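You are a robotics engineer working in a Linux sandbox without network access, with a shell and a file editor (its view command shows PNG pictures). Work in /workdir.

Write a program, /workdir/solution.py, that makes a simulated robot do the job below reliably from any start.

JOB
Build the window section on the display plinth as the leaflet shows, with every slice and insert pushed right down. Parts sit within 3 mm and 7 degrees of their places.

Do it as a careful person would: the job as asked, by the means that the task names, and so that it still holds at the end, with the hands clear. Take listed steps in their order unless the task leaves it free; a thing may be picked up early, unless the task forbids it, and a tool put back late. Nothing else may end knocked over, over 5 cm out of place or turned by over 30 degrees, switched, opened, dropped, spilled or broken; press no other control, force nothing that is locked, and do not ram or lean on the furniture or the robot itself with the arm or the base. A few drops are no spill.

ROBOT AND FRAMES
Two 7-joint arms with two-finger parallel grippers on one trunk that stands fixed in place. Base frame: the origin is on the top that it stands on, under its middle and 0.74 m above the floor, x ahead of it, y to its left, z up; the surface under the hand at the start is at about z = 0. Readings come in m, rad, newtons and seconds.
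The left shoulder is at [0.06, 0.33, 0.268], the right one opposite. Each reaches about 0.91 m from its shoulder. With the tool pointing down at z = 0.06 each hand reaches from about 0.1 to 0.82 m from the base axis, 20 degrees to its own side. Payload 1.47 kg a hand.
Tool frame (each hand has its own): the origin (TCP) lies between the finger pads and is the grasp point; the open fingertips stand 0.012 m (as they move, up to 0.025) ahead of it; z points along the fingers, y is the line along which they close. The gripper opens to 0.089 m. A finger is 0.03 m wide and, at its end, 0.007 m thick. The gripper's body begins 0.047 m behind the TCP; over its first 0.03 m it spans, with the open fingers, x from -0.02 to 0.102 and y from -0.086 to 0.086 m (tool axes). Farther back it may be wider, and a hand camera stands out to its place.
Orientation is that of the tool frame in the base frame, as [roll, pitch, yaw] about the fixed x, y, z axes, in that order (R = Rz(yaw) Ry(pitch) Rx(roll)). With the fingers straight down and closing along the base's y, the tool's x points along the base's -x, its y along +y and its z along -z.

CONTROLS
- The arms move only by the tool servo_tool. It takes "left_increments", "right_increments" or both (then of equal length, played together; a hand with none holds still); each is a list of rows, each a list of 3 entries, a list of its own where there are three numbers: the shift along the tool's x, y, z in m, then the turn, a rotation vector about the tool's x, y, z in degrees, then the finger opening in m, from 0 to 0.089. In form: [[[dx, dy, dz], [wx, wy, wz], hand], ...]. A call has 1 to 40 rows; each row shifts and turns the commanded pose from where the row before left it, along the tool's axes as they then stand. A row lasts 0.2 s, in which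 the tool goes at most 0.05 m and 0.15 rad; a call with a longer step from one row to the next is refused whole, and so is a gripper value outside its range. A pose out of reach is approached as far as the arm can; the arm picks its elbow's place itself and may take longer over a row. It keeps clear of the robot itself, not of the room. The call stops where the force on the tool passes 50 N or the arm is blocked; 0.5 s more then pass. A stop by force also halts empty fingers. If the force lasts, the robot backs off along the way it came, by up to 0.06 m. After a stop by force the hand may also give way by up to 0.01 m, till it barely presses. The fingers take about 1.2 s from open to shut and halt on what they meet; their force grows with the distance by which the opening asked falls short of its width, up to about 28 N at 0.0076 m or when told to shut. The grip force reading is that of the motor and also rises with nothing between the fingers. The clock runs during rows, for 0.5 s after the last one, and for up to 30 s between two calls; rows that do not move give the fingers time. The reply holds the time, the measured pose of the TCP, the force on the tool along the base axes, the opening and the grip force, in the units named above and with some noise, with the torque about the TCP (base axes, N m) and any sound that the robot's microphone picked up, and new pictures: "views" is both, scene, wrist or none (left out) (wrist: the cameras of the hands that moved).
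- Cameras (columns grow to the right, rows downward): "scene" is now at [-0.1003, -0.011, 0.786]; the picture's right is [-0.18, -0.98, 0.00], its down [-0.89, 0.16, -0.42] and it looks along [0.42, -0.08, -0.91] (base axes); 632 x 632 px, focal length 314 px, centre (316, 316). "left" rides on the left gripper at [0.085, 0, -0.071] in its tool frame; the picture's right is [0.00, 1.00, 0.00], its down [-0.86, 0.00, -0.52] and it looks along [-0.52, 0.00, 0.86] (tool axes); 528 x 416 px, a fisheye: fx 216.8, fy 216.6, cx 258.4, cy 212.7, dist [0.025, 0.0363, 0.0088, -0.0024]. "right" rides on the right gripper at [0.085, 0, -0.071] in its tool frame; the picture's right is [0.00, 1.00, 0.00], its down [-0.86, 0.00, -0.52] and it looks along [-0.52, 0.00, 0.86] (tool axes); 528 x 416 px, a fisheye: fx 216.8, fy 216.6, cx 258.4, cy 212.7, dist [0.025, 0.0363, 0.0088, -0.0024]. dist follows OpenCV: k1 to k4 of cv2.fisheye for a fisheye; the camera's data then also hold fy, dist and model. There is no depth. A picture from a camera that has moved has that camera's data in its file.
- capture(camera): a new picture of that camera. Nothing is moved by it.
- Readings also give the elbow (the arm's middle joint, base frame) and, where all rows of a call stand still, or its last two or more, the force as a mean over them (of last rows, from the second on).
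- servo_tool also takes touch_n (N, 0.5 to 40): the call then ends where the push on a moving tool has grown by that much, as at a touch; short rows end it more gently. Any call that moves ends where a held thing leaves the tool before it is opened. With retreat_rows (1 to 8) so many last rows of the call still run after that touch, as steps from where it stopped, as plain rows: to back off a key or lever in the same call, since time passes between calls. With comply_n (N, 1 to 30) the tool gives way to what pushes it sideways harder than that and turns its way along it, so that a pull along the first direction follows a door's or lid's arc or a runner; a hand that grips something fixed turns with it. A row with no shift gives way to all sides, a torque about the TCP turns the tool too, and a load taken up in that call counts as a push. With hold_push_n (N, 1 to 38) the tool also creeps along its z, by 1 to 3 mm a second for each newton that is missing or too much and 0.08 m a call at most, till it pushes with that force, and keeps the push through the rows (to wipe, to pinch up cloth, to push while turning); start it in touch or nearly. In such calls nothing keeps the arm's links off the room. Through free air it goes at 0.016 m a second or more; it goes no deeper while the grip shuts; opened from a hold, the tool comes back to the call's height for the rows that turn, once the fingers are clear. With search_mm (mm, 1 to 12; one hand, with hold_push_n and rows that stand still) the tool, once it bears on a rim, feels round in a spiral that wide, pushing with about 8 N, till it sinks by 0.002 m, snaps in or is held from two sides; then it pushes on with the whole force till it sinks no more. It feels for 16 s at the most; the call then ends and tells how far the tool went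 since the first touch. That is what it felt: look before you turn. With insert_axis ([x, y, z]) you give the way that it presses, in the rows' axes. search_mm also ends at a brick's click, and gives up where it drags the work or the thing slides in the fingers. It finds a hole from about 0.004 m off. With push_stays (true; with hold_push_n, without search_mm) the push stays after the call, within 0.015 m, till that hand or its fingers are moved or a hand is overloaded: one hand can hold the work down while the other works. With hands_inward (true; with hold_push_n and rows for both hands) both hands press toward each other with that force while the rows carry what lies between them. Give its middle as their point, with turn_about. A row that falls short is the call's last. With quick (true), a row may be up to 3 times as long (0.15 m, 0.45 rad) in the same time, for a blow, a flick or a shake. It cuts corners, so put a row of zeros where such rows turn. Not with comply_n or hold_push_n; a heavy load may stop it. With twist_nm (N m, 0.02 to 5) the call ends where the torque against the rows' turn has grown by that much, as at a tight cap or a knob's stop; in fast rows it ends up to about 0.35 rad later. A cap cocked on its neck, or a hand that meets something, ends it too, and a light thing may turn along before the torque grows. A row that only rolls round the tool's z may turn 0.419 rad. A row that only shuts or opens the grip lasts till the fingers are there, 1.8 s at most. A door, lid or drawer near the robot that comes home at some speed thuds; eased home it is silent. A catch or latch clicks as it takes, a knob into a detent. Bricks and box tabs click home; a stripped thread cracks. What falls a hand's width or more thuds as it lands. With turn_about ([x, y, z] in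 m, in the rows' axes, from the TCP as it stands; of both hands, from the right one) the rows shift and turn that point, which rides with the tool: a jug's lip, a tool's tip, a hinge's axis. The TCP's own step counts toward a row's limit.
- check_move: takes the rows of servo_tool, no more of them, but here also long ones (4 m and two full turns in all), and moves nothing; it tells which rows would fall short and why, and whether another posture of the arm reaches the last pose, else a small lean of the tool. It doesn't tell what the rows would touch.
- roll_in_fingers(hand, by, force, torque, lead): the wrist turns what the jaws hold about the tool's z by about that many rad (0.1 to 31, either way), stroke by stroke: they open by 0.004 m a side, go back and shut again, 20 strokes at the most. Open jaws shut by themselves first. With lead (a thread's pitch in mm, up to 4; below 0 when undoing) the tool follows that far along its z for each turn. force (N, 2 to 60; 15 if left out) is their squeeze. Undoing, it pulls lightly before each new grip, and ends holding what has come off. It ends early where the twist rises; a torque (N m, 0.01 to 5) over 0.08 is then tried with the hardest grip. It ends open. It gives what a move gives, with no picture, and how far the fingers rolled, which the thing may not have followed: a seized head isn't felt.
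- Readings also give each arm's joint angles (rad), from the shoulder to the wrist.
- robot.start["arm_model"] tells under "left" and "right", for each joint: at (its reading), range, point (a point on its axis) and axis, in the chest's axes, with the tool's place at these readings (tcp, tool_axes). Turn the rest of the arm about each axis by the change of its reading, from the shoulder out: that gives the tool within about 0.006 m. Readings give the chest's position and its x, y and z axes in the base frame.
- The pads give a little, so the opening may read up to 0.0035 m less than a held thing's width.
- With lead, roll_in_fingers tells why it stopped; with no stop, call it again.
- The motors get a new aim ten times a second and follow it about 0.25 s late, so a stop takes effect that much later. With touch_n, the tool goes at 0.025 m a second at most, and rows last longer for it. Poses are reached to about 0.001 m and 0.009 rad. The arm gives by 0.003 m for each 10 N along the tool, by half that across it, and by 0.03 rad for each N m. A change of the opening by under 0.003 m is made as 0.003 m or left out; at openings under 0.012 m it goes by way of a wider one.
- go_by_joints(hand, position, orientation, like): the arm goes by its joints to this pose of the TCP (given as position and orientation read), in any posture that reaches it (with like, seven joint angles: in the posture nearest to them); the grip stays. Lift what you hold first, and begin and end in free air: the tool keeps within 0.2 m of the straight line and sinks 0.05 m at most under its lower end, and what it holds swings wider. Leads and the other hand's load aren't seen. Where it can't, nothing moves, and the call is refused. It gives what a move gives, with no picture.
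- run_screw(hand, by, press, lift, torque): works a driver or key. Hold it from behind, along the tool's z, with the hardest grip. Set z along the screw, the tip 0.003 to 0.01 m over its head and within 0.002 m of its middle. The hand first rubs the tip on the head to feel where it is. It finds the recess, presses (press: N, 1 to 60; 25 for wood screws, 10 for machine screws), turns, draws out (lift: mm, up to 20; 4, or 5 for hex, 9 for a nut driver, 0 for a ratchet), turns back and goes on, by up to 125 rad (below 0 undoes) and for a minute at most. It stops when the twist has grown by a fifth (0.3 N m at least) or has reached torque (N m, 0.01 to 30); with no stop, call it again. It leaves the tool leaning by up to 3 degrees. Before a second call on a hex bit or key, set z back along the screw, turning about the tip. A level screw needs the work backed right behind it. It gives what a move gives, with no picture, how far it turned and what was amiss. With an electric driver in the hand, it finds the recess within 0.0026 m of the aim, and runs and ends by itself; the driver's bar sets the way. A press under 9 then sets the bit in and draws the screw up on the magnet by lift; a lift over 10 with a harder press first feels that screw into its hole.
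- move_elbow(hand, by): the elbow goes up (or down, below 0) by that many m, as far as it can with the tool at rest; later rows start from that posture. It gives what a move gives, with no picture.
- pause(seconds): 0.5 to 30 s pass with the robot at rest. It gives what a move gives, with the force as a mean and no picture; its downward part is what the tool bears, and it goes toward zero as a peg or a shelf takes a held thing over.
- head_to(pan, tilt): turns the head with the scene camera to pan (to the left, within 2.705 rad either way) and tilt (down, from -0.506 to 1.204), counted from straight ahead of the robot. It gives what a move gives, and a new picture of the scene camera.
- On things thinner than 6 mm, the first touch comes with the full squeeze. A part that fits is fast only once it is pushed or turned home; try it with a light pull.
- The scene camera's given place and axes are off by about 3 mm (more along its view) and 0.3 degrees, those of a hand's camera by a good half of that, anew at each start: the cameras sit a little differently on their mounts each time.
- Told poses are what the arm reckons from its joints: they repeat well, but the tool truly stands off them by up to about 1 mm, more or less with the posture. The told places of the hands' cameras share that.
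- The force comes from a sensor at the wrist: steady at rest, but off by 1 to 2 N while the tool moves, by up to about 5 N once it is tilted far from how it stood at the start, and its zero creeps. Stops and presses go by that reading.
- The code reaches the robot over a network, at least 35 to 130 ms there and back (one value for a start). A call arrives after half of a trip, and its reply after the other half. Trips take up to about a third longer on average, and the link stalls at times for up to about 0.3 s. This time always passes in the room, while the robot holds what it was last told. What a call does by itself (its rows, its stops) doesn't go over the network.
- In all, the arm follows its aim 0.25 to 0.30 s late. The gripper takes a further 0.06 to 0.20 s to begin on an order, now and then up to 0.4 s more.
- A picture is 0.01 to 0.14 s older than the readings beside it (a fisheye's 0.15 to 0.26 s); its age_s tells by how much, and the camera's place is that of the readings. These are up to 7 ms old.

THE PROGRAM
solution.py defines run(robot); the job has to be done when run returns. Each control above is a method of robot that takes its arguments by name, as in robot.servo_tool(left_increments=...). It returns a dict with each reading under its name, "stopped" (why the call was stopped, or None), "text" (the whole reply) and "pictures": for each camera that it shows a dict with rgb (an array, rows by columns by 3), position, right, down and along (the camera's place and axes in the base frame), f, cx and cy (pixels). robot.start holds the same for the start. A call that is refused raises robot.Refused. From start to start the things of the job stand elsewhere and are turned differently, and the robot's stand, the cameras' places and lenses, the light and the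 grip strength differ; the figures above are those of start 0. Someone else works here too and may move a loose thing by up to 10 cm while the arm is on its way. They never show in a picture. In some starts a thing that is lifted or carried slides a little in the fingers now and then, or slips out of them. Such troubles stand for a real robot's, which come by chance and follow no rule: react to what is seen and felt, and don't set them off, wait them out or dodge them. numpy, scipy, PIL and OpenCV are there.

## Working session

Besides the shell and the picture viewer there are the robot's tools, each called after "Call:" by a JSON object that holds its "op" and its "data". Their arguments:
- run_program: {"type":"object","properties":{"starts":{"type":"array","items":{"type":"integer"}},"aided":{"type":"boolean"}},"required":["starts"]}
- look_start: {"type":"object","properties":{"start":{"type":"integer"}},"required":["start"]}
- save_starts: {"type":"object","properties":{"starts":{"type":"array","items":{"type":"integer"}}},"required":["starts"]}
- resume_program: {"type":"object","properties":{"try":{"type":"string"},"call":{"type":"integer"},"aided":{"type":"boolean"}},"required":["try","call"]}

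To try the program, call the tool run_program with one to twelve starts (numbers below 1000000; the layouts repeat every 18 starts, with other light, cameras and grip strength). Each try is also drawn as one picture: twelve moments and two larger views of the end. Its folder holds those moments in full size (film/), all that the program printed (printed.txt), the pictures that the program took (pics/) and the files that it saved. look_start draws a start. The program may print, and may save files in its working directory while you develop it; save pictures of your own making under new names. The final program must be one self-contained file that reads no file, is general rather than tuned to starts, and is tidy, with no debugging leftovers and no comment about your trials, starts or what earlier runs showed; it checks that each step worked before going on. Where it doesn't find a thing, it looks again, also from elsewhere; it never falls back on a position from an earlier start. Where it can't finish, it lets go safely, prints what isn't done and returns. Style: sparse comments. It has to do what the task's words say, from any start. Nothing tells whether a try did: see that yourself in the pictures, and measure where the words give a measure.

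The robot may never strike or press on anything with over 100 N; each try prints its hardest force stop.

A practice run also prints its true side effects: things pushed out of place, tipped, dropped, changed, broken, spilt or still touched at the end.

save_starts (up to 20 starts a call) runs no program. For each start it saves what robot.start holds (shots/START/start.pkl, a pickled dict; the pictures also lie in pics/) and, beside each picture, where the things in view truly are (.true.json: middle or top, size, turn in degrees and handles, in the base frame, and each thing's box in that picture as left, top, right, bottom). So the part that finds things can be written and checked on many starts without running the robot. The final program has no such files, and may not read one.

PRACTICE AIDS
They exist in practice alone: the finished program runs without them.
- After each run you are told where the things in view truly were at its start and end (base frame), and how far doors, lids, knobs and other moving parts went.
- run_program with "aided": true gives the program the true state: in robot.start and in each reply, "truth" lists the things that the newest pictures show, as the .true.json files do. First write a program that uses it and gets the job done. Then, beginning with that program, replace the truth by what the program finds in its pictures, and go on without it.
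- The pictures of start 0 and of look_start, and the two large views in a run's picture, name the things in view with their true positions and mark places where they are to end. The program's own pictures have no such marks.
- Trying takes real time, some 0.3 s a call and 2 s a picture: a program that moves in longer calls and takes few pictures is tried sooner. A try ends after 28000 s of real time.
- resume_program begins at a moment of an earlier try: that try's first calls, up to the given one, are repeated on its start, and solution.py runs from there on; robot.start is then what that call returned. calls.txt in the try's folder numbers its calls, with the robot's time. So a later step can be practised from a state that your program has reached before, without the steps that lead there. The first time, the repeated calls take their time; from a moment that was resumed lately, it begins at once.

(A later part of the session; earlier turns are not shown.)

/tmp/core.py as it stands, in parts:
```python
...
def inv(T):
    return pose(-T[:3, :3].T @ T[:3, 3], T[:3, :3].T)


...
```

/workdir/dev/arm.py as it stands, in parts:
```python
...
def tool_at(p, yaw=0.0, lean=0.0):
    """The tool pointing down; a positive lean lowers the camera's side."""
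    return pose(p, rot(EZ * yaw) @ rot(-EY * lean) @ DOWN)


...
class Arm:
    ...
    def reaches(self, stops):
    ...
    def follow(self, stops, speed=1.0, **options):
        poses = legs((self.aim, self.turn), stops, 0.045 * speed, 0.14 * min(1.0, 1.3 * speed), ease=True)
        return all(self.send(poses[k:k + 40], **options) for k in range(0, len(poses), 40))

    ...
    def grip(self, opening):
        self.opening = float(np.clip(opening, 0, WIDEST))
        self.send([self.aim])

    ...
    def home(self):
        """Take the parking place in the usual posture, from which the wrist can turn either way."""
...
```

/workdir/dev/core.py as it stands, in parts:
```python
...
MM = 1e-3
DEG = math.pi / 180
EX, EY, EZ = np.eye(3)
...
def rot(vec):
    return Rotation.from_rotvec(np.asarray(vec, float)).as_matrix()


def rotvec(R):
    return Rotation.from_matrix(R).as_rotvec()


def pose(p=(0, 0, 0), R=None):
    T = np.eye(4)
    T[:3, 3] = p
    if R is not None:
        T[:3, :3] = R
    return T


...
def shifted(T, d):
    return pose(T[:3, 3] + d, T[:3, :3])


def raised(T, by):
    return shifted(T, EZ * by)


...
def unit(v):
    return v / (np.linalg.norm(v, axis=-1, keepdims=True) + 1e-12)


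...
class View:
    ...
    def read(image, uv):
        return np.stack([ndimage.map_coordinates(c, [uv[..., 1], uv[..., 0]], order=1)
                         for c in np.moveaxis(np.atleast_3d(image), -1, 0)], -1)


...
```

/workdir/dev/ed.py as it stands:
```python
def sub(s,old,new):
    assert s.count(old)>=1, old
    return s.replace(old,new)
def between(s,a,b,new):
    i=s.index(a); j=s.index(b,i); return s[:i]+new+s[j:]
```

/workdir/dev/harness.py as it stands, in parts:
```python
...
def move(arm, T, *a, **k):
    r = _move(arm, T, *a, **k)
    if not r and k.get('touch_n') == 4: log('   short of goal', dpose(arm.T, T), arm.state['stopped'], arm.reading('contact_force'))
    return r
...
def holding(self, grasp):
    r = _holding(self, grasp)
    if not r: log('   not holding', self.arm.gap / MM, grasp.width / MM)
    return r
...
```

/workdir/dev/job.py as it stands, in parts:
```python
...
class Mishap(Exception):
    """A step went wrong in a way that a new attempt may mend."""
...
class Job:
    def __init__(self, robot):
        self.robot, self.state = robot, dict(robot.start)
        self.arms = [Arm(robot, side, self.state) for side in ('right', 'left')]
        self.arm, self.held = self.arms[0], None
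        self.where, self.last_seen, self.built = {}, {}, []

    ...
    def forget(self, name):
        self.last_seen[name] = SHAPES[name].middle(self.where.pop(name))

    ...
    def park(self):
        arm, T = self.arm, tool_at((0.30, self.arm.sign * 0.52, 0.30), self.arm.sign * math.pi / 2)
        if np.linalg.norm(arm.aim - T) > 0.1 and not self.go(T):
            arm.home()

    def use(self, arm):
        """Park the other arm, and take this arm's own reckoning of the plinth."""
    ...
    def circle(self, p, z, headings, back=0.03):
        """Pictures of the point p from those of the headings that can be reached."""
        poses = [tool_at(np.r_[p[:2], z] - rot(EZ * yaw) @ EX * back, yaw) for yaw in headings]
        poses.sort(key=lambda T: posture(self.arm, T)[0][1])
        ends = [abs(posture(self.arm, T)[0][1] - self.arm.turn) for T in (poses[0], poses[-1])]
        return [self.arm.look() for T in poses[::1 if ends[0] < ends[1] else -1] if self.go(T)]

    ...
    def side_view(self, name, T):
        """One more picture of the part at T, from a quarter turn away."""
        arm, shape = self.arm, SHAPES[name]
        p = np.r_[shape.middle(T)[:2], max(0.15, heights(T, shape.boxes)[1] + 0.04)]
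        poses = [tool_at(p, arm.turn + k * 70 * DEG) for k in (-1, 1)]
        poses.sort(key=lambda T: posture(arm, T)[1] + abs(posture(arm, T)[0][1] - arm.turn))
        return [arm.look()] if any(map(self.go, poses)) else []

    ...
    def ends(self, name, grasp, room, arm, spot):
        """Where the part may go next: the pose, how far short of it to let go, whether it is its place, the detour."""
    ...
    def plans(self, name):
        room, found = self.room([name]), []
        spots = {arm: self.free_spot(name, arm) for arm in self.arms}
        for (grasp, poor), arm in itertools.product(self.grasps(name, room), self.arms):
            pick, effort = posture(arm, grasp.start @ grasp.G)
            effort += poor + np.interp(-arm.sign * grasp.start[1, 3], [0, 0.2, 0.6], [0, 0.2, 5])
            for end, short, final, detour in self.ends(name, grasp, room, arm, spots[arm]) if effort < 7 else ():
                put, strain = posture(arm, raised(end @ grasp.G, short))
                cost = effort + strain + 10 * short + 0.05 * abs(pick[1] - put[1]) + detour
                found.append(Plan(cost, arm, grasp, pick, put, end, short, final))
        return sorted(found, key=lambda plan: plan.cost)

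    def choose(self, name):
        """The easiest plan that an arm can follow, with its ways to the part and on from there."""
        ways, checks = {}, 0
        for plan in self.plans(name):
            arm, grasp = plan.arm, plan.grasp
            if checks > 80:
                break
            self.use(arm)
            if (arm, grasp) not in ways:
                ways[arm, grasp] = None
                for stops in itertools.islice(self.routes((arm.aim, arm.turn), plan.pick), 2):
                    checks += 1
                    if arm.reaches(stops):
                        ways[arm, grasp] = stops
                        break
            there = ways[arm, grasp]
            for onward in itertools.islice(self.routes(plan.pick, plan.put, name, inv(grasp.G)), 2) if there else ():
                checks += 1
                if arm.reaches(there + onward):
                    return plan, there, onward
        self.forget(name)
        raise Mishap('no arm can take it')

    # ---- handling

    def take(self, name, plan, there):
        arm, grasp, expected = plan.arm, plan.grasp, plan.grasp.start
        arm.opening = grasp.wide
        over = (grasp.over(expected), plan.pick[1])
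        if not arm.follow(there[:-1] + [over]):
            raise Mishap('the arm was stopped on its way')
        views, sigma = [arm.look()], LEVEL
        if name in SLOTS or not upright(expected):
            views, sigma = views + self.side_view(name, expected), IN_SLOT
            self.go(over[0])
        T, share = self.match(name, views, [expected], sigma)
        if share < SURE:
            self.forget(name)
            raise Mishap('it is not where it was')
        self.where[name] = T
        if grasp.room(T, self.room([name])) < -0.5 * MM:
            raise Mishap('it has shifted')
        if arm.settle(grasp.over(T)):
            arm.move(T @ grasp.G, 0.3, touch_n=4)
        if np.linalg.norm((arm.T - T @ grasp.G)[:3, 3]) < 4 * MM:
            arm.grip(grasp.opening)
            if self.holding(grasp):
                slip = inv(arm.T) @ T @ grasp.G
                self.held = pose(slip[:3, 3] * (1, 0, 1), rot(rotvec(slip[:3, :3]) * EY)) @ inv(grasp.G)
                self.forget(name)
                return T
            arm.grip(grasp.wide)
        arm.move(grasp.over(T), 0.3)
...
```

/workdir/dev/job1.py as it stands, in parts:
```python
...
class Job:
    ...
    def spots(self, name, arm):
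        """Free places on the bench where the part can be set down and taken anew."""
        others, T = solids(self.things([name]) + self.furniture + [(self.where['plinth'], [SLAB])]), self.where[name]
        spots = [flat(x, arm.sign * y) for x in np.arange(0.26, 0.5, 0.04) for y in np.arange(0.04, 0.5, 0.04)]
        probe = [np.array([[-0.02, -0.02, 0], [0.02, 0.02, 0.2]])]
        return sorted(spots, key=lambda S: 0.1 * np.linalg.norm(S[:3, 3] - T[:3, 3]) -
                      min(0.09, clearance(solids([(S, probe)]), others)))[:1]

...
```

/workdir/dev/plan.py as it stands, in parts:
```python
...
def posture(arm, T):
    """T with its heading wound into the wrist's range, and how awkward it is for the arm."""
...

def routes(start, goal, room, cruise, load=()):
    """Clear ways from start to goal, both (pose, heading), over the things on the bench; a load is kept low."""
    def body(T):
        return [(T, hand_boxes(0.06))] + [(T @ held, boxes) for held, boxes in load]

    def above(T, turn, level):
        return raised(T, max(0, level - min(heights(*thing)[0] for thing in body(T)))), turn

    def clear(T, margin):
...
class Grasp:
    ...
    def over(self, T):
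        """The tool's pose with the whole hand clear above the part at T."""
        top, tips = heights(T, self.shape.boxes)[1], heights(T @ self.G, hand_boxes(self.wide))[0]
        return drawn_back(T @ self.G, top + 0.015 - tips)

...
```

```bash
cd /workdir/dev; sed -n 292,320p job.py; cat harness.py; cat ed.py
```

```text
        self.where[name] = either_way_up(name, T)[0]
        self.follow_neighbours(name, views)

    # ---- choosing a way

    def free_spot(self, name, arm):
        """A place on the bench where the part can be set down and taken anew."""
        others, T = solids(self.things([name])), self.where[name]
        spots = [flat(x, arm.sign * y) for x in np.arange(0.26, 0.5, 0.04) for y in np.arange(0.04, 0.5, 0.04)]
        probe = [np.array([[-0.02, -0.02, 0], [0.02, 0.02, 0.2]])]
        return min(spots, key=lambda S: 0.1 * np.linalg.norm(S[:3, 3] - T[:3, 3]) -
                   min(0.09, clearance(solids([(S, probe)]), others)))

    def grasps(self, name, room):
        """The ways to take the part as it is, each with how poor it is."""
        starts = either_way_up(name, self.where[name])
        for T, (face, size, poor), flip, lean in itertools.product(starts, faces(name), (0, 180), LEANS):
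            grasp = Grasp(SHAPES[name], T, face, size, flip, lean)
            if min(posture(arm, T @ grasp.G)[1] for arm in self.arms) > 6:
                continue
            lift = grasp.back_off(room)
            if lift is None or grasp.room(T, POST_SOLIDS) < 0 or not grasp.holds():
                continue
            if clearance(grasp.sweep(T, grasp.wide), room) > 0:
                yield grasp, poor + 40 * max(0, 0.012 - grasp.room(T, room)) + 60 * lift

    def ends(self, name, grasp, room, arm, spot):
        """Where the part may go next: the pose, how far short of it to let go, whether it is its place, the detour."""
        standing, gap = upright(grasp.start), grasp.width + 4 * MM


# ================= DEV HARNESS =================
import pickle, glob, sys, time as _time, traceback
np.set_printoptions(precision=1, suppress=True, linewidth=200)
NAMES = {'cill': 'cill slice', 'frame': 'frame slice', 'sash': 'sash slice', 'square steel': 'square steel insert', 'wide steel': 'wide steel insert', 'yellow foam': 'yellow foam insert', 'green foam': 'green foam insert', 'glazing': 'glazing slice', 'bridge': 'blue glazing bridge', 'bead': 'bead slice', 'plinth': 'display plinth', 'holder': 'insert holder', 'leaflet': 'leaflet'}
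OPT = dict(last=None, drop={}, verbose=True)
#OPTS
LOG, SHOTS, TRUTH, CUR, SHORT = [], [], {}, {}, []
_print = print
def log(*a):
    LOG.append(f'[{CUR["robot"].n} {CUR["job"].state["time"]:.0f}] ' + ' '.join(f'{x:.2f}' if isinstance(x, float) else str(x) for x in a))
def print(*a):
    log('PRINT', *a); SHORT.append(' '.join(map(str, a)))
def dpose(A, B):
    D = inv(B) @ A
    return np.r_[D[:3, 3] / MM, rotvec(D[:3, :3]) / DEG]
def vs(name, T):
    t = TRUTH.get(NAMES[name])
    if not t or T is None: return ''
    if name == 'leaflet': return f'err {(apply(T, (0, 0.15, 0)) - t["centre"]) / MM} {yaw_of(T) / DEG - t["yaw"]:.1f}'
    e = (SHAPES[name].middle(T) - t['centre']) / MM
    if name == 'plinth': e[2] = 0
    return f'err {e} yaw {wrap(yaw_of(T) - t["yaw"] * DEG, 2 * math.pi / SHAPES[name].turns) / DEG:.1f} tilt {math.degrees(math.acos(np.clip(T[2, 2], -1, 1))):.0f}/{t["tilt"]}'

class Counter:
    def __init__(self, robot):
        self.robot, self.n, self.start, self.Refused = robot, 0, robot.start, robot.Refused
    def __getattr__(self, k):
        def call(**kw):
            self.n += 1
            r = getattr(self.robot, k)(**kw)
            if r.get('pictures'): TRUTH.update({t['name']: t for t in r.get('truth', [])})
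            if r.get('stopped'): log('   stop:', r['stopped'][:70], 'z', r[CUR['job'].arm.side + '_position'][2] / MM) if 'changed by as' not in r['stopped'] else 0
            if r.get('sound'): log('   sound:', r['sound'])
            return r
        return call

_look = Arm.look
def look(arm):
    v = _look(arm); job = CUR['job']
    f = sys._getframe(1); st = []
    while f:
        if f.f_code.co_name in Job.__dict__: st.append(f.f_code.co_name)
        f = f.f_back
    SHOTS.append(dict(tag='/'.join(st[::-1][1 if CUR.get('name') else 0:]) + ' ' + CUR.get('name', ''), hand=arm.side, pic=arm.state['pictures'][arm.side], mount=arm.camera.mount.copy(), gain=arm.camera.gain,
                      where=dict(job.where), held=job.held, truth=dict(TRUTH), call=CUR['robot'].n, state={k: x for k, x in arm.state.items() if k != 'pictures'}))
    return v
Arm.look = look

_creep = Arm.creep
def creep(arm, goal):
    rec = []
    try:
        for left, F, M in _creep(arm, goal):
            rec.append(f'{left / MM:.1f}:{F[2]:.0f}'); yield left, F, M
    finally:
        if rec: log('   creep', ' '.join(rec), 'side', F[:2], 'xy', (arm.T[:2, 3] - goal[:2, 3]) / MM, 'gap', arm.gap / MM)
Arm.creep = creep

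def wrap_method(name, after):
    old = getattr(Job, name)
    def new(self, *a, **k):
        before = self.held
        r = old(self, *a, **k); after(self, r, before, *a); return r
    setattr(Job, name, new)
def _match(self, r, b, name, views, guesses, *a):
    if sys._getframe(2).f_code.co_name not in ('locate', 'search') and r[0] is not None: log('  match', sys._getframe(2).f_code.co_name, name, len(views), 'q', float(r[1]), 'moved', dpose(r[0], guesses[0]) if isinstance(guesses, list) else '', vs(name, r[0]))
wrap_method('match', _match)
wrap_method('locate', lambda self, r, b, name, *a: log('  locate', name, 'q', float(r[1]), None if r[0] is None else r[0][:3, 3] / MM, vs(name, r[0])))
wrap_method('search', lambda self, r, b, name, *a: log('  search', name, 'q', float(r[1]), vs(name, r[0])))
wrap_method('choose', lambda self, r, b, name: log('---', name, r[0].arm.side, f'cost {r[0].cost:.1f} w {r[0].grasp.width} lean {math.atan2(-r[0].pick[0][2, 0], -r[0].pick[0][2, 2]) / DEG:.0f}->{math.atan2(-r[0].put[0][2, 0], -r[0].put[0][2, 2]) / DEG:.0f} yaw {r[0].pick[1] / DEG:.0f}->{r[0].put[1] / DEG:.0f} short {r[0].short / MM:.0f} final {r[0].final} up {r[0].end[2, 2]:.0f}'))
wrap_method('track', lambda self, r, b, name, g: log('  track', name, 'slid', dpose(self.held @ inv(b), np.eye(4)), 'q', CUR.get('inq'), vs(name, self.arm.T @ self.held), 'gap', self.arm.gap / MM))
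wrap_method('sight', lambda self, r, b, name, plan: log('  sight', name, dpose(r, plan.end), 'q', CUR.get('qs')[-1:]))
_fit = fit
def fit(*a, **k):
    r = _fit(*a, **k); CUR['qs'] = CUR.get('qs', [])[-15:] + [round(r[1], 2)]; return r
_in_hand = in_hand
def in_hand(*a):
    CUR['qs'] = []; r = _in_hand(*a); CUR['inq'] = max(CUR['qs']); return r
_go = Job.go
def go(self, T, name=None):
    r = _go(self, T, name)
    if not r: log('   no go', self.arm.side, T[:3, 3] / MM, round(heading(T) / DEG), sys._getframe(1).f_code.co_name)
    return r
Job.go = go
_move = Arm.move
def move(arm, T, *a, **k):
    r = _move(arm, T, *a, **k)
    if not r and k.get('touch_n') == 4: log('   short of goal', dpose(arm.T, T), arm.state['stopped'], arm.reading('contact_force'))
    return r
Arm.move = move
_holding = Job.holding
def holding(self, grasp):
    r = _holding(self, grasp)
    if not r: log('   not holding', self.arm.gap / MM, grasp.width / MM)
    return r
Job.holding = holding
_push = Job.push
def push(self, goal, limit):
    r = _push(self, goal, limit); log('   lever', r[:2] / MM, 'limit', limit); return r
Job.push = push

def drop(job, name, rng):
    plan, there, onward = job.choose(name); arm = plan.arm
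    origin = job.take(name, plan, there)
    low = 0.019 if name in SLOTS else 0.008
    arm.move(raised(arm.aim, low + rng.uniform(0, 0.03)), 0.4)
    a = rng.uniform(0, 6.28); lean = {'cill': 45, 'frame': 60, 'sash': 55, 'square steel': 27, 'wide steel': 26, 'glazing': 24, 'bead': 15}.get(name, 8) * rng.uniform(0.9, 1.3)
    d = np.array([math.cos(a), math.sin(a), 0])
    if name in ('glazing', 'cill'): d = origin[:3, 0 if name == 'glazing' else 1] * np.sign(d[0])
    if name not in SLOTS: arm.move(raised(arm.aim, 0.025), 0.4)
    arm.move(pose(arm.aim[:3, 3], rot(d * lean * DEG) @ arm.aim[:3, :3]), 0.4)
    if name not in SLOTS: arm.move(raised(arm.aim, 0.004 - heights(arm.T @ job.held, SHAPES[name].boxes)[0]), 0.3)
    arm.grip(plan.grasp.wide + 0.01); job.held = None
    arm.rise(0.1)
    p = job.last_seen[name]
    job.arm.opening = WIDEST
    return p

_transfer = Job.transfer
def transfer(self, name):
    rng = CUR.setdefault('rng', np.random.default_rng(int(self.where['plinth'][0, 3] * 1e7)))
    CUR['rows'] = None
    if name not in CUR.setdefault('slipped', set()) and rng.random() < OPT.get('slips', {}).get(name, OPT.get('p', 0)):
        CUR['slipped'].add(name); CUR['rows'] = int(rng.integers(3, 26))
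    try: return _transfer(self, name)
    finally: CUR['rows'] = None
Job.transfer = transfer
_send = Arm.send
def send(arm, poses, **o):
    if CUR.get('rows') is not None and CUR['job'].held is not None and len(poses) > 1:
        if CUR['rows'] <= len(poses):
            k, CUR['rows'] = max(1, CUR['rows']), None
            _send(arm, poses[:k], **o); arm.grip(arm.gap + 0.012)
            log('FORCED SLIP', CUR['name'], arm.T[:3, 3] / MM); SHORT.append('FORCED ' + CUR['name'])
            return False
        CUR['rows'] -= len(poses)
    return _send(arm, poses, **o)
Arm.send = send

def drops(job):
    rng = np.random.default_rng(int(job.where['plinth'][0, 3] * 1e6))
    for name in OPT['drops']:
        CUR['name'] = name
        try:
            p = drop(job, name, rng)
        except Mishap as e:
            print(name, e); continue
        log('DROPPED', name)
        for k in range(6):
            try:
                if name not in job.where: job.find(name)
                log('FOUND', name, job.where[name][:3, 3] / MM, vs(name, job.where[name]))
                if upright(job.where[name]): SHORT.append(f'{name} up {k}'); break
                if name == 'bridge': break
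                job.transfer(name)
            except Mishap as e:
                print(name, e)
        else:
            SHORT.append(f'{name} FAILED')

def run(robot):
    robot = Counter(robot); job = Job(robot); CUR.update(robot=robot, job=job); t0 = _time.time()
    try:
        if robot.start['time'] > 0:
            f = sorted(glob.glob(f'/workdir/runs/*/snap_*_{robot.start["time"]:.1f}.pkl'))[-1]
            robot.n = int(f.split('_')[-2])
            mine, arms, k, tr = pickle.load(open(f, 'rb'))
            job.__dict__.update(mine); job.arm = job.arms[k]; TRUTH.update(tr)
            for arm, d in zip(job.arms, arms):
                arm.camera.__dict__.update(d.pop('camera')); arm.__dict__.update(d)
        else:
            job.prepare()
            for arm in job.arms: log(arm.side, vs('plinth', arm.plinth), 'mount', arm.camera.mount[:3, 3] / MM)
        if OPT.get('probe'):
            name = OPT['probe']; seen = set()
            for plan in job.plans(name):
                if (plan.arm, plan.grasp) in seen: continue
                seen.add((plan.arm, plan.grasp)); arm = plan.arm; job.use(arm); P = plan.pick[0]
                R = list(job.routes((arm.aim, arm.turn), plan.pick))
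                out = [[int(arm.reaches(r + [(raised(P, -m * MM), plan.pick[1])])) for m in (0, 6, 12, 20, 30)] for r in R[:2]]
                log(arm.side, f'cost {plan.cost:.1f} w {plan.grasp.width} lean {math.atan2(-P[2, 0], -P[2, 2]) / DEG:.0f} yaw {plan.pick[1] / DEG:.0f} final {plan.final} own {np.hypot(*((P[:3, 3] - 0.247 * P[:3, 2])[:2] - (0.06, -0.33))):.3f}', len(R), out)
            return
        if OPT.get('drops'): return drops(job)
        for name in SEATS:
            if OPT['last'] == 'prepare': break
            if name in job.built: continue
            CUR['name'] = name
            pickle.dump(({k: v for k, v in job.__dict__.items() if k not in ('robot', 'state', 'arms', 'arm')},
                         [{k: (v.__dict__ if k == 'camera' else v) for k, v in a.__dict__.items() if k not in ('robot', 'state')} for a in job.arms], job.arms.index(job.arm), TRUTH),
                        open(f'snap_{name.replace(" ", "")}_{robot.n}_{job.state["time"]:.1f}.pkl', 'wb'))
            if OPT.get('tip') == 'all' or name in OPT.get('tip', ()):
                try:
                    if name not in job.where: job.find(name)
                    drop(job, name, np.random.default_rng(int(job.where['plinth'][0, 3] * 1e6) + len(job.built))); log('TIPPED', name)
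                except Mishap as e: print('tip', name, e)
            job.install(name, pressed=not is_insert(name))
            if name == OPT['last']: break
        else:
            CUR['name'] = 'end'
            if hasattr(job, 'review'): job.review()
            job.park()
    except Mishap as e:
        print('Stopped:', e)
    except Exception:
        print(traceback.format_exc()[-900:])
    finally:
        pickle.dump(SHOTS, open('shots.pkl', 'wb'))
        open('log.txt', 'w').write('\n'.join(LOG) + '\n')
        _print('; '.join(SHORT), '| built', len(job.built), f'real {_time.time() - t0:.0f}')
def sub(s,old,new):
    assert s.count(old)>=1, old
    return s.replace(old,new)
def between(s,a,b,new):
    i=s.index(a); j=s.index(b,i); return s[:i]+new+s[j:]
```

```bash
cd /workdir/dev; cat vision.py
```

```text
# ---------------------------------------------------------------- finding things

IN_HAND = [0.5 * MM, 0.3 * MM, 2 * MM, 0.3 * DEG, 2 * DEG, 0.3 * DEG]


def weigh(d, w, reach):
    return w / (1 + (d / (0.35 * reach)) ** 2) ** 2 / 0.6 ** 2


def fit(views, shape, T, sigma, reaches=(5, 3, 2, 1.5), frame=None, blockers=()):
    """Pose near T that matches the pictures, with the share of edges seen there and their number.

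    sigma is the doubt in T: three shifts and three turns along and about the axes of frame."""
    frame = pose(T[:3, 3]) if frame is None else frame
    A, pivot = frame[:3, :3], frame[:3, 3]
    prior, x, moved = 1 / np.asarray(sigma) ** 2, np.zeros(6), T
    for reach in reaches:
        measured = [measure(v, shape, moved, reach, blockers) for v in views]
        say, P, g, d, w, plain = map(np.concatenate, zip(*measured))
        if len(d) < 12:
            return T, 0.0, 0
        J = np.hstack([g @ A, np.cross(P - pivot - A @ x[:3], g) @ A])
        step = np.zeros(6)
        for scale in (2.0, 1.4, 1.0):
            W = say * weigh(d - J @ step, w, reach * scale)
            step = np.linalg.solve(J.T @ (J * W[:, None]) + np.diag(prior), J.T @ (W * d) - prior * x)
        x += step
        moved = frame @ pose(x[:3], rot(x[3:])) @ inv(frame) @ T
    agree = np.minimum(w / 0.45, 1) * np.exp(-((d - J @ step) / 0.8) ** 2)
    lying = abs(moved[2, 2]) < 0.8
    return moved, float(max(agree.mean(), lying * np.average(agree, weights=plain))), len(d)


def slide(down, tilt, forward=0.0):
    return pose((forward, 0, down), rot(EY * tilt))


def in_hand(view, shape, tool, held, blockers):
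    """The part's pose in the tool's frame; it was held there last, and may have slid down or swung since."""
    best, shape = (0.35, held), shape.shaded()
    for down, tilt in [(0, 0), *itertools.product((2, 5, 8), (-6, -3, 0, 3, 6))]:
        guess = tool @ slide(down * MM, tilt * DEG) @ held
        T, share, _ = fit([view], shape, guess, IN_HAND, (3, 2, 1.5), tool, blockers)
        best = max(best, (share + 0.06 * (down == 0), inv(tool) @ T), key=lambda found: found[0])
    return best[1]


def edge_on(view, shape, tool, held):
    """As in_hand for a thin part: its corners must explain the sharp steps in the strip between the fingers."""
    eye, angles = apply(inv(tool), view.T[:3, 3]), np.arange(15, 85, 0.1) * DEG
    strip = eye * (1, 0, 1) + 0.11 * np.column_stack([-np.cos(angles), 0 * angles, np.sin(angles)])
    light = sum(view.read(view.light, view.project(apply(tool, strip + EY * k * MM))) for k in (-0.3, 0.3)) / 2
    slope, true = (np.linalg.norm(ndimage.gaussian_filter1d(values, 1.5, 0, 1), axis=1)
                   for values in (light ** (1 / GAMMA), light))
    peaks, about = signal.find_peaks(slope, prominence=1.0, wlen=15)
    steps = angles[[k - 2 + np.argmax(true[k - 2:k + 3]) if k > 1 else k for k in peaks]]
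    sharp = about['prominences'] / (about['prominences'] + 4)

    P, R = apply(held, shape.points), held[:3, :3]
    facing = np.maximum(*((normal @ R.T * (eye - P)).sum(1) for normal in (shape.n1, shape.n2))) > 0
    x, _, z = P[facing & (np.abs(shape.tangent @ R[1]) > 0.9) & (np.abs(P[:, 1]) < 1.2 * MM)].T
    slides = np.mgrid[-3:10:0.3, -10:10:0.2, -1:1.1:0.5].reshape(3, -1, 1)
    down, tilt, forward = slides * np.array([MM, DEG, MM])[:, None, None]
    seen = np.arctan2(z * np.cos(tilt) - x * np.sin(tilt) + down - eye[2],
                      eye[0] - x * np.cos(tilt) - z * np.sin(tilt) - forward)
    met = np.exp(-(np.abs(seen[..., None] - steps).min(1) / (0.35 * DEG)) ** 2)
    inside = (steps > seen.min(1, keepdims=True)) & (steps < seen.max(1, keepdims=True))
    far = (slides[..., 0].T ** 2) @ [1, 2, 10]
    score = (met - inside * (1 - met)) @ sharp + 0.3 * np.exp(-far / 8) - far / 300
    k = np.argmax(score)
    return slide(down[k, 0], tilt[k, 0], forward[k, 0]) @ held


def calibrate(views, T):
    """Fit the views' shared camera mount, in place, together with the plinth's pose."""
    mount, shape = views[0].camera.mount, SHAPES['plinth']
    prior = 1 / np.array([3 * MM] * 3 + [0.3 * DEG] * 3 + [0.02, 0.02, 0.1 * MM, 0.02 * DEG, 0.02 * DEG, 0.1]) ** 2
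    x = np.zeros(12)
    x[:6] = np.r_[mount[:3, 3], rotvec(mount[:3, :3])]
    for reach in (9, 7, 5, 3, 2, 1.5, 1.5):
        H, b = np.diag(prior), -prior * x
        for v in views:
            say, P, g, d, w, _ = measure(v, shape, T, reach)
            W, C = say * weigh(d, w, reach), v.T
            J = np.hstack([-g @ C[:3, :3], -np.cross(P - C[:3, 3], g) @ C[:3, :3], g, np.cross(P - T[:3, 3], g)])
            H, b = H + J.T @ (J * W[:, None]), b + J.T @ (W * d)
        step = np.linalg.solve(H, b)
        x += step
        mount[:] = pose(x[:3], rot(x[3:6]))
        T = pose(T[:3, 3] + step[6:9], rot(step[9:]) @ T[:3, :3])
    return T


def plan_view(views, colour, levels, lo, hi, cell):
    """Over each cell of the bench: how far the colour fills all levels, or with no colour the slope of brightness."""
    P = np.stack([grid(lo, hi, cell, z) for z in levels])
    total, weight = 0, 0
    for v in views:
        maps = v.project(P).astype(np.float32)

        def seen(image):
            return np.min([cv2.remap(image, uv, None, cv2.INTER_LINEAR) for uv in maps], 0)

        ray = v.T[:3, 3] - P[-1]
        w = (seen(v.clear) * ray[..., 2] / np.linalg.norm(ray, axis=-1) ** 3 * v.focal[0] ** 2)[..., None]
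        if colour:
            value = seen(likeness(cv2.GaussianBlur(v.rgb, (0, 0), 0.7), colour))[..., None]
        else:
            image = cv2.GaussianBlur(seen(v.rgb.mean(2)), (0, 0), 0.7 * MM / cell)
            g = np.stack(np.gradient(image, cell / MM)[::-1], -1)
            value = g / np.sqrt((g ** 2).sum(-1, keepdims=True) + 5.0 ** 2)
        total, weight = total + value * w, weight + w
    return (total / (weight + 2e4)).astype(np.float32)


def footprint(things, origin, size, cell):
    mask = np.zeros(size, np.uint8)
    for T, boxes in things:
        for box in boxes:
            at = (apply(T, corners(box))[:, :2] - origin) / cell
            cv2.fillConvexPoly(mask, cv2.convexHull((at * 16).round().astype(np.int32)), 1, shift=4)
    return mask


def stamps(shape, T, half, cell, filled):
    """The patterns that plan_view shows of the shape at T: its footprint against each side, or its top's edges."""
    if filled:
        mask = footprint([(T, shape.boxes)], -half * cell, (2 * half + 1, 2 * half + 1), cell)
        gap = ndimage.distance_transform_edt(1 - mask) * cell
        y, x = np.indices(mask.shape) - half
        quarter = (np.arctan2(y, x) - math.atan2(T[1, :3].sum(), T[0, :3].sum())) // (math.pi / 2) % 4
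        sides = [(gap > 1.6 * MM) & (gap < 6.1 * MM) & (quarter == k) for k in range(4)]
        return [(mask / mask.sum() - side / max(side.sum(), 1)).astype(np.float32) for side in sides]
    top = (shape.kind != OUTLINE) & (shape.n1 @ T[2, :3] > 0.9)
    inward, at = -shape.n2[top] @ T[:2, :3].T, apply(T, shape.points[top])[:, :2] / cell + half
    out, corner = np.zeros((2 * half + 1, 2 * half + 1, 2), np.float32), np.floor(at).astype(int)
    for step in ((0, 0), (0, 1), (1, 0), (1, 1)):
        k = corner + step
        np.add.at(out, (k[:, 1], k[:, 0]), inward * np.prod(1 - np.abs(at - k), axis=1)[:, None])
    return [out / int(top.sum())]


def candidates(views, shape, lo, hi, taken=(), cell=1.5 * MM, count=4, base=0.0):
    """The likeliest poses of the shape standing in a rectangle of the bench."""
    radius, foot = np.linalg.norm(shape.points[:, :2], axis=1).max(), shape.points[:, 2].min()
    half = int((radius + 7 * MM) / cell) + 1
    filled = shape.colour not in ('white', 'steel')
    levels = base + foot + (shape.height - foot) * np.array([0.1, 0.5, 0.9] if filled else [1.0])
    field = plan_view(views, filled and shape.colour, levels, np.add(lo, -half * cell), np.add(hi, half * cell), cell)
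    span = 2 * math.pi / shape.turns
    best, turn = -1.0, 0.0
    for yaw in np.linspace(0, span, math.ceil(span / min(10 * DEG, 2.2 * cell / radius)), endpoint=False):
        patterns = stamps(shape, flat(0, 0, yaw), half, cell, filled)
        score = np.sort([cv2.matchTemplate(field, p, cv2.TM_CCORR) for p in patterns], 0)[:2].mean(0)
        best, turn = np.maximum(best, score), np.where(score > best, yaw, turn)
    best[footprint(taken, lo, best.shape, cell) > 0] = -1
    found = []
    for _ in range(count):
        i, j = np.unravel_index(np.argmax(best), best.shape)
        found.append((float(best[i, j]), flat(lo[0] + j * cell, lo[1] + i * cell, turn[i, j], base)))
        cv2.circle(best, (int(j), int(i)), int(0.02 / cell), -1.0, -1)
    return found


def colour_cloud(views, colour, lo, hi, cell, taken):
    """For each small cube over the bench, indexed z, y, x: how far all views see the colour there."""
    P = np.stack([grid(lo, hi, cell, z) for z in np.arange(0, 0.15, cell)])
    total, weight = 0, 0.5
    for v in views:
        uv = v.project(P).astype(np.float32).reshape(-1, P.shape[2], 2)
        like, clear = (cv2.remap(image.astype(np.float32), uv, None, cv2.INTER_LINEAR)
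                       for image in (likeness(cv2.GaussianBlur(v.rgb, (0, 0), 0.7), colour), v.clear))
        total, weight = total + like * clear, weight + clear
    cloud = (total / weight).reshape(P.shape[:3]) ** 2
    for T, boxes in taken:
        Q = apply(inv(T), P)
        for low, high in boxes:
            cloud[((Q > low - MM) & (Q < high + MM)).all(-1)] = 0
    return cloud


def look_alikes(shape, T):
    """T and the other poses in which the shape fills about the same room."""
    box = shape.mark[1] if shape.mark and shape.mark[0] == shape.colour else shape.boxes[0]
    size, middle = box[1] - box[0], pose(box.mean(0))
    turns = [R for R in Rotation.create_group('O').as_matrix() if np.all(np.abs(R) @ size < 1.45 * size)]
    return [T @ middle @ pose(R=R) @ inv(middle) for R in sorted(turns, key=lambda R: -R.trace())]


def tumbled(views, shape, lo, hi, taken, count=3):
    """Groups of likely poses of the shape lying anyhow in a rectangle of the bench."""
    colour, box = shape.mark or (shape.colour, shape.boxes[0])
    cell, half = max(3 * MM, np.prod(hi - lo) ** 0.5 / 190), (box[1] - box[0]) / 2
    cloud = colour_cloud(views, colour, lo, hi, cell, taken)
    lattice = np.array([k for k in itertools.product((-1, -0.4, 0.4, 1), repeat=3) if np.abs(k).max() == 1])
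    points = np.vstack([lattice * (half - 1 * MM), lattice * half + np.trunc(lattice) * 5 * MM])
    signs, rng = np.repeat([1, -0.7], len(lattice)) / len(lattice), np.random.default_rng(0)
    blobs, found = ndimage.gaussian_filter(cloud, np.median(half) / 2 / cell), []
    for _ in range(count):
        seed = np.array(np.unravel_index(np.argmax(blobs), blobs.shape)[::-1]) * cell
        at, turn = np.tile(seed, (1500, 1)), Rotation.random(1500, rng)
        for spread in np.geomspace(1, 0.06, 20):
            at = at + rng.normal(0, 9 * MM * spread, at.shape)
            turn = Rotation.from_rotvec(rng.normal(0, 0.3 * spread, at.shape)) * turn
            cubes = (at[:, :, None] + turn.as_matrix() @ points.T) / cell
            score = ndimage.map_coordinates(cloud, cubes.swapaxes(0, 1)[::-1], order=1) @ signs
            keep = np.repeat(np.argsort(-score)[:60], 15)
            at, turn = at[keep], turn[keep]
        T, margin = pose(at[0], turn[0].as_matrix()), np.array([[-0.02], [0.02]])
        used = [(T, [box - box.mean(0) + margin]), (pose(seed), [margin * np.ones(3)])]
        blobs[:, footprint(used, 0, blobs.shape[1:], cell) > 0] = -1
        middle, R = T[:3, 3] + np.r_[lo, 0], T[:3, :3]
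        if colour != shape.colour:
            turns = [rot(EZ * yaw * DEG) @ rot(EX * tilt * DEG) for yaw in range(0, 360, 15) for tilt in (0, 90, 180)]
        else:
            pillar = abs(R[2] @ (half > 3 * np.median(half))) > 0.9
            yaws = range(0, 180 if pillar else 1, 20)
            turns = [rot(EZ * yaw * DEG) @ P[:3, :3] for yaw in yaws for P in look_alikes(shape, pose(R=R))]
        found.append((score.max(), [pose(middle, R) @ pose(-box.mean(0)) for R in turns]))
    return [poses for score, poses in found if score >= 0.5 * max(0, *(f[0] for f in found))]


def pale_edges(views, T):
    """How plainly the glazing at T shows the pale cut edges that its panes have at the top alone."""
    lines = np.array([[(x, y + k, 75) for x in range(-18, 33, 2) for y in (-12, 12)] for k in (-4.5, 0, 4.5)]) * MM
    total = 0
    for v in views:
        uv = v.project(apply(T, lines))
        left, middle, right = v.read(v.rgb[..., 1], uv)[..., 0]
        ridge = np.clip(middle - np.maximum(left, right), 0, 30) * v.read(v.clear, uv[1])[:, 0]
        total += ridge.mean()
    return total


def leaflet_in(view):
    """The pose in which the leaflet's border best parts light from dark."""
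    shape, shifts = SHAPES['leaflet'], grid((0.25, -0.45), (0.75, 0.3), 0.012).reshape(-1, 1, 3)
    image, found = cv2.GaussianBlur(view.rgb.min(2), (0, 0), 1.5), []
    for yaw in np.arange(-114, -65, 4) * DEG:
        T = flat(0, 0, yaw) @ SLOPE
        inner, outer = (view.read(image, view.project(apply(T, (shape.points + shape.n2 * k)[::4]) + shifts))
                        for k in (-8 * MM, 10 * MM))
        score = np.clip(inner - outer, -20, 50).mean((1, 2))
        found.append((score.max(), shifted(T, shifts[np.argmax(score), 0])))
    return max(found, key=lambda f: f[0])[1]
```

```bash
cd /workdir/runs; cat 043_start74/log.txt | head -30; grep -n -F -e "--- bead" 041_start74/log.txt; tail -60 041_start74/log.txt | cut -c1-200
```

```text
[484 729] right cost 4.1 w 0.02 lean 30 yaw -211 final True own 0.218 4 [[1, 1, 1, 1, 1], [1, 1, 1, 1, 1]]
[494 729] right cost 4.9 w 0.02 lean 45 yaw -211 final True own 0.270 4 [[1, 1, 1, 1, 1], [1, 1, 1, 1, 1]]
[504 729] right cost 6.3 w 0.023 lean 30 yaw -301 final False own 0.207 4 [[1, 1, 1, 1, 1], [1, 1, 1, 1, 1]]
[514 729] right cost 7.1 w 0.023 lean 45 yaw -301 final False own 0.258 4 [[1, 1, 1, 1, 1], [1, 1, 1, 1, 1]]
[524 729] right cost 7.4 w 0.023 lean -60 yaw -121 final False own 0.298 4 [[1, 1, 1, 1, 1], [1, 1, 1, 1, 1]]
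[534 729] right cost 7.6 w 0.02 lean -60 yaw -31 final False own 0.311 4 [[1, 1, 1, 1, 1], [1, 1, 1, 1, 1]]
124:[476 729] --- bead right cost 4.1 w 0.02 lean 30->30 yaw -211->-180 short 11 final True up 1
[329 520]    creep 28.3:-0 26.2:-0 25.9:3 25.8:11 25.6:14 24.6:19 22.6:19 18.0:18 13.0:18 9.2:18 4.3:19 -0.3:19 side [-0.1 -1.2] xy [-0.4  0.3] gap 13.70
[332 523]   match inspect yellow foam 1 q 0.21 moved [ 0.8 -0.2 25.  -0.   0.2 -0.1] err [ 0.1  0.8 25. ] yaw -0.2 tilt 0/1
[335 527]   match inspect yellow foam 2 q 0.64 moved [ 0.4 -0.4 -0.2  0.2  0.1  0.1] err [ 0.5  0.4 -0.2] yaw 0.1 tilt 0/1
[337 527] --- green foam right cost 0.7 w 0.0115 lean 0->0 yaw -185->-90 short 25 final True up 1
[344 540]   match take green foam 2 q 0.75 moved [ 1.4 -1.   0.  -0.3 -0.6 -0.8] err [ 0.6 -0.  -0.1] yaw 0.2 tilt 1/0
[350 549]   track green foam slid [-0.  -0.   0.3 -0.   0.   0. ] q 0.73 err [ 0.5 -0.8  0. ] yaw -0.1 tilt 1/0 gap 7.30
[352 556]   track green foam slid [-0.  -0.   0.6 -0.   0.2  0. ] q 0.73 err [ 0.5  0.1 -1.4] yaw -0.2 tilt 0/0 gap 7.30
[354 557]   track green foam slid [ 0. -0.  0. -0. -0.  0.] q 0.73 err [ 0.4  0.4 -0.8] yaw -0.2 tilt 0/1 gap 7.30
[354 557]   sight green foam [0.1 0.2 0.  0.  0.  0. ] q [0.83]
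[362 568]    creep 24.0:0 21.9:0 20.0:3 19.9:7 side [-0.7 -0.3] xy [-0.2  1.1] gap 7.30
[362 568]    lever [  4.8 -29. ] limit 6
[363 569]   track green foam slid [ 0.  -0.   0.3 -0.  -0.   0. ] q 0.73 err [ 0.7 -0.1 -1.4] yaw -0.2 tilt 0/1 gap 7.30
[372 582]    creep 19.6:14 19.3:19 17.2:19 13.9:21 13.4:26 10.9:26 6.6:26 2.5:25 0.0:25 side [-0.1 -0.2] xy [ 0.2 -1.4] gap 7.30
[372 582]    lever [0. 0.] limit 30
[376 586]   match inspect green foam 1 q 0.66 moved [-0.1  0.3  0.1 -0.1 -0.1 -0.1] err [ 1.  -0.3 -0.9] yaw -0.1 tilt 0/0
[379 590]   match inspect green foam 2 q 0.71 moved [ 0.7  0.2  0.7 -0.2  0.2 -0.2] err [ 1.   0.7 -0.3] yaw -0.3 tilt 0/0
[402 620]    creep 40.8:0 38.6:0 38.1:6 38.1:11 38.0:15 38.0:19 37.8:24 36.6:26 33.6:26 29.5:26 24.4:25 20.1:25 15.8:26 11.7:26 6.8:26 2.2:26 -0.1:26 side [-1.  -0.8] xy [-0. -0.] gap 13.20
[405 624]   match inspect green foam 1 q 0.55 moved [ 0.2  0.1  0.1 -0.1  0.1  0. ] err [0.2 0.2 0.1] yaw -0.0 tilt 0/0
[408 631]   match inspect green foam 2 q 0.75 moved [ 0.4  0.1 -0.1 -0.1  0.2  0.1] err [ 0.1  0.4 -0.1] yaw 0.0 tilt 0/0
[410 631] --- glazing right cost 0.8 w 0.028 lean 0->-0 yaw -223->-90 short 0 final True up 1
[412 638]   match take glazing 1 q 0.76 moved [-0.8  0.3  0.  -0.   0.   0.1] err [ 0.4 -0.5 -0.5] yaw -0.3 tilt 0/0
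[418 647]   track glazing slid [-0.1 -0.  -0.5  0.1  0.3  0. ] q 0.73 err [ 0.2 -0.7  0.5] yaw -0.3 tilt 0/0 gap 28.00
[420 656]   track glazing slid [ 0.4 -0.1  0.2 -0.   0.9 -0. ] q 0.69 err [ 0.4 -0.   0.8] yaw -0.4 tilt 1/0 gap 28.00
[422 658]   track glazing slid [ 0.  -0.1 -0.2 -0.2 -0.1 -0. ] q 0.69 err [0.3 0.3 0.7] yaw -0.3 tilt 0/1 gap 28.00
[422 658]   sight glazing [0. 0. 0. 0. 0. 0.] q [0.0]
[437 678]    creep 0.9:1 0.9:6 0.9:7 0.8:9 0.6:12 0.3:12 side [-0.3 -2.5] xy [-0.2 -0.4] gap 28.00
[437 678]    lever [ 2.1 28.1] limit 12
[438 679]   track glazing slid [-0.2  0.3 -0.  -0.   0.5 -0.1] q 0.69 err [ 1.1 -0.1 -0.1] yaw -0.4 tilt 1/0 gap 28.00
[442 684]   match inspect glazing 1 q 0.78 moved [-0.2 -0.2  0.  -0.2 -0.3 -0. ] err [ 0.8  1.1 -0.2] yaw -0.2 tilt 0/0
[444 684] --- bridge right cost 0.1 w 0.005 lean 1->-0 yaw -186->-180 short 8 final True up 1
[451 698]   match take bridge 2 q 0.73 moved [ 1.2  1.6 -0.   0.6 -0.2  0.2] err [ 0.2  0.1 -0.1] yaw 0.1 tilt 3/3
[457 706]   track bridge slid [ 0.5  0.  -0.9 -0.   0.6 -0. ] q 0.69 err [ 1.3 -0.2  0.8] yaw 0.1 tilt 3/3 gap 4.80
[459 709]   track bridge slid [-0.5 -0.   0.9  0.  -0.4 -0. ] q 0.69 err [0.5 0.2 0. ] yaw 0.1 tilt 0/0 gap 4.80
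[461 711]   track bridge slid [ 0.  -0.  -0.6 -0.   0.2  0. ] q 0.69 err [0.5 0.3 0.4] yaw 0.1 tilt 0/0 gap 4.80
[461 711]   sight bridge [0. 0. 0. 0. 0. 0.] q [0.0]
[467 721]    creep -0.3:-0 side [-0.1  0.1] xy [-0.2 -0.6] gap 4.80
[467 721]    lever [0. 0.] limit 12
[471 725]   match inspect bridge 1 q 0.63 moved [-1.2 -0.9 -8.2 -0.5  0.3 -2.4] err [0.5 0.5 0. ] yaw -2.3 tilt 0/0
[474 729]   match inspect bridge 2 q 0.68 moved [-1.3 -1.8 -8.  -1.1  0.5 -3.4] err [0.  0.4 0.3] yaw -3.3 tilt 1/0
[476 729] --- bead right cost 4.1 w 0.02 lean 30->30 yaw -211->-180 short 11 final True up 1
[478 738]   match take bead 1 q 0.83 moved [ 0.8 -0.1 -0.   0.  -0.   0.8] err [-0.8 -0.5  0.1] yaw 1.1 tilt 0/0
[483 745] PRINT bead: the fingers missed it
[487 745]    no go right [ 101.2 -395.5  170. ] -90 circle
[497 756]    no go right [  71.2 -425.5  170. ] 0 circle
[497 756]   locate bead q 0.71 [ 101.2 -424.8    0. ] err [-0.8  0.2  0. ] yaw 0.2 tilt 0/0
[497 756]   locate bead q 0.43 [ 114.2 -424.4   18. ] err [12.2  0.6 18. ] yaw 10.6 tilt 0/0
[497 756]   search bead q 0.71 err [-0.8  0.2  0. ] yaw 0.2 tilt 0/0
[501 756]    no go right [ 143.6 -382.4  180. ] -135 circle
[511 773]    no go right [  58.8 -382.4  180. ] -45 circle
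[511 773] PRINT olution.py", line 1309, in find
    T, share = self.match(name, views, self.or_grounded(name, look_alikes(shape, T)), LOOSE)
               ~~~~~~~~~~^^^^^^^^^^^^^^^^^^^^^^^^^^^^^^^^^^^^^^^^^^^^^^^^^^^^^^^^^^^^^^^^^^^
  File "solution.py", line 1704, in new
    r = old(self, *a, **k); after(self, r, before, *a); return r
                            ~~~~~^^^^^^^^^^^^^^^^^^^^^
  File "solution.py", line 1707, in _match
    if sys._getframe(2).f_code.co_name not in ('locate', 'search') and r[0] is not None: log('  match', sys._getframe(2).f_code.co_name, name, len(views), 'q', float(r[1]), 'moved', dpose(r[0], guesse
                                                                                                                                                                                                  ~~~~~~
TypeError: 'generator' object is not subscriptable
```

```bash
cd /workdir/dev; mkdir -p old5; cp core.py parts.py vision.py arm.py plan.py job.py harness.py old5/
cat > /tmp/e.py <<'EOF'
import sys; sys.path.insert(0,'/workdir/dev')
from ed import *
s=open('job.py').read()
s=sub(s,"self.where, self.last_seen, self.built = {}, {}, []","self.where, self.last_seen, self.built, self.balked = {}, {}, [], []")
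s=sub(s,"poses = [tool_at(np.r_[p[:2], z] - rot(EZ * yaw) @ EX * back, yaw) for yaw in headings]",
 "poses = [roomy(tool_at(np.r_[p[:2], z] - rot(EZ * yaw) @ EX * back, yaw)) for yaw in headings]")
s=sub(s,"poses = [tool_at(p, arm.turn + k * 70 * DEG) for k in (-1, 1)]","poses = [roomy(tool_at(p, arm.turn + k * 70 * DEG)) for k in (-1, 1)]")
s=sub(s,"""            for end, short, final, detour in self.ends(name, grasp, room, arm, spots[arm]) if effort < 7 else ():
                put, strain = posture(arm, raised(end @ grasp.G, short))
                cost = effort + strain + 10 * short + 0.05 * abs(pick[1] - put[1]) + detour
""","""            balks = sum(np.linalg.norm((pick[0] - T) * (1, 1, 1, 5)) < 0.2 for T in self.balked)
            for end, short, final, detour in self.ends(name, grasp, room, arm, spots[arm]) if effort < 7 else ():
                put, strain = posture(arm, raised(end @ grasp.G, short))
                cost = effort + strain + 2 * balks + 10 * short + 0.05 * abs(pick[1] - put[1]) + detour
""")
s=between(s,"    def choose(self, name):","    # ---- handling",'''    def feasible(self, name, plans):
        """The first plan that an arm can follow, with its ways to the part and on from there."""
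        ways, checks = {}, 0
        for plan in itertools.takewhile(lambda _: checks < 80, plans):
            arm, grasp = plan.arm, plan.grasp
            self.use(arm)
            if (arm, grasp) not in ways:
                ways[arm, grasp] = None
                for stops in itertools.islice(self.routes((arm.aim, arm.turn), plan.pick), 2):
                    checks += 1
                    if arm.reaches(stops):
                        ways[arm, grasp] = stops
                        break
            there = ways[arm, grasp]
            for onward in itertools.islice(self.routes(plan.pick, plan.put, name, inv(grasp.G)), 2) if there else ():
                checks += 1
                if arm.reaches(there + onward):
                    return plan, there, onward
        return None

    def choose(self, name):
        plans = self.plans(name)
        for _ in range(2):
            choice = self.feasible(name, plans)
            if choice:
                return choice
            self.park()
            for arm in self.arms:
                arm.home()
        self.forget(name)
        raise Mishap('no arm can take it')

''')
s=sub(s,"""        if not arm.follow(there[:-1] + [over]):
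            raise Mishap('the arm was stopped on its way')
""","""        if not arm.follow(there[:-1] + [over]):
            self.balked.append(plan.pick[0])
            raise Mishap('the arm was stopped on its way')
""")
s=between(s,"        if np.linalg.norm((arm.T - T @ grasp.G)[:3, 3]) < 4 * MM:","    def holding(",'''        if np.linalg.norm((arm.T - T @ grasp.G)[:3, 3]) > 4 * MM:
            self.balked.append(T @ grasp.G)
            arm.move(grasp.over(T), 0.3)
            raise Mishap('the fingers did not get round it')
        arm.grip(grasp.opening)
        self.forget(name)
        if not self.holding(grasp):
            arm.grip(grasp.wide)
            arm.move(grasp.over(T), 0.3)
            raise Mishap('the fingers missed it')
        slip = inv(arm.T) @ T @ grasp.G
        self.held = pose(slip[:3, 3] * (1, 0, 1), rot(rotvec(slip[:3, :3]) * EY)) @ inv(grasp.G)
        return T

''')
open('job.py','w').write(s)
s=open('plan.py').read()
s=sub(s,'''def routes(start, goal''','''def roomy(T):
    """T, moved out from the robot's trunk and shoulders if it is close to them."""
    for x, y, radius in [(0, 0, 0.16), (0.06, 0.33, 0.22), (0.06, -0.33, 0.22)]:
        out = np.array([max(T[0, 3] - x, 0.02), T[1, 3] - y, 0])
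        T = shifted(T, unit(out) * max(0, radius - np.linalg.norm(out)))
    return T


def routes(start, goal''')
open('plan.py','w').write(s)
EOF
python3 /tmp/e.py; sh mk.sh ""; grep -n "'choose'" harness.py | cut -c1-80
```

```text
72:wrap_method('choose', lambda self, r, b, name: log('---', name, r[0].arm.side
```

Call:
{"op": "resume_program", "data": {"try": "041_start74", "call": 474, "aided": true}}

```text
start 74: the program ran to its end; ended at 870 s after 93 calls; force stops 0; side effects: none; picture: runs/044_start74/film.png
truly, at the start (base frame, m): cill slice middle [0.343, 0.138, 0.02], turned -54.0 degrees; frame slice middle [0.223, -0.317, 0.025], turned 177.0 degrees; sash slice middle [0.08, 0.166, 0.03], turned 82.0 degrees; bead slice middle [0.102, -0.425, 0.045], turned -121.0 degrees; glazing slice middle [0.345, -0.265, 0.038], turned 137.0 degrees; square steel insert middle [0.318, -0.382, 0.037], turned 46.0 degrees; wide steel insert middle [0.268, 0.315, 0.042], turned -112.0 degrees; yellow foam insert middle [0.328, -0.085, 0.04], turned -6.0 degrees; green foam insert middle [0.324, -0.127, 0.045], turned -6.0 degrees; blue glazing bridge middle [0.32, -0.167, 0.052], turned -96.0 degrees; leaflet middle [0.503, -0.229, 0.133], turned -92.0 degrees; insert holder middle [0.324, -0.127, 0.011], turned -96.0 degrees; display plinth middle [0.16, -0.1, 0.016], turned -90.0 degrees
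truly, at the end (base frame, m): cill slice middle [0.167, -0.004, 0.038], turned -90.0 degrees; frame slice middle [0.138, -0.059, 0.043], turned -90.0 degrees; sash slice middle [0.123, -0.108, 0.048], turned -90.0 degrees; bead slice middle [0.1, -0.143, 0.063], turned -90.0 degrees; glazing slice middle [0.126, -0.174, 0.056], turned -90.0 degrees; square steel insert middle [0.139, -0.056, 0.055], turned 90.0 degrees; wide steel insert middle [0.123, -0.108, 0.061], turned -90.0 degrees; yellow foam insert middle [0.113, -0.048, 0.053], turned 90.0 degrees; green foam insert middle [0.098, -0.107, 0.058], turned 90.0 degrees; blue glazing bridge middle [0.127, -0.135, 0.065], turned -90.0 degrees; leaflet middle [0.503, -0.229, 0.133], turned -92.0 degrees
bead: the fingers did not get round it; bead: the fingers did not get round it | built 10 real 132
```

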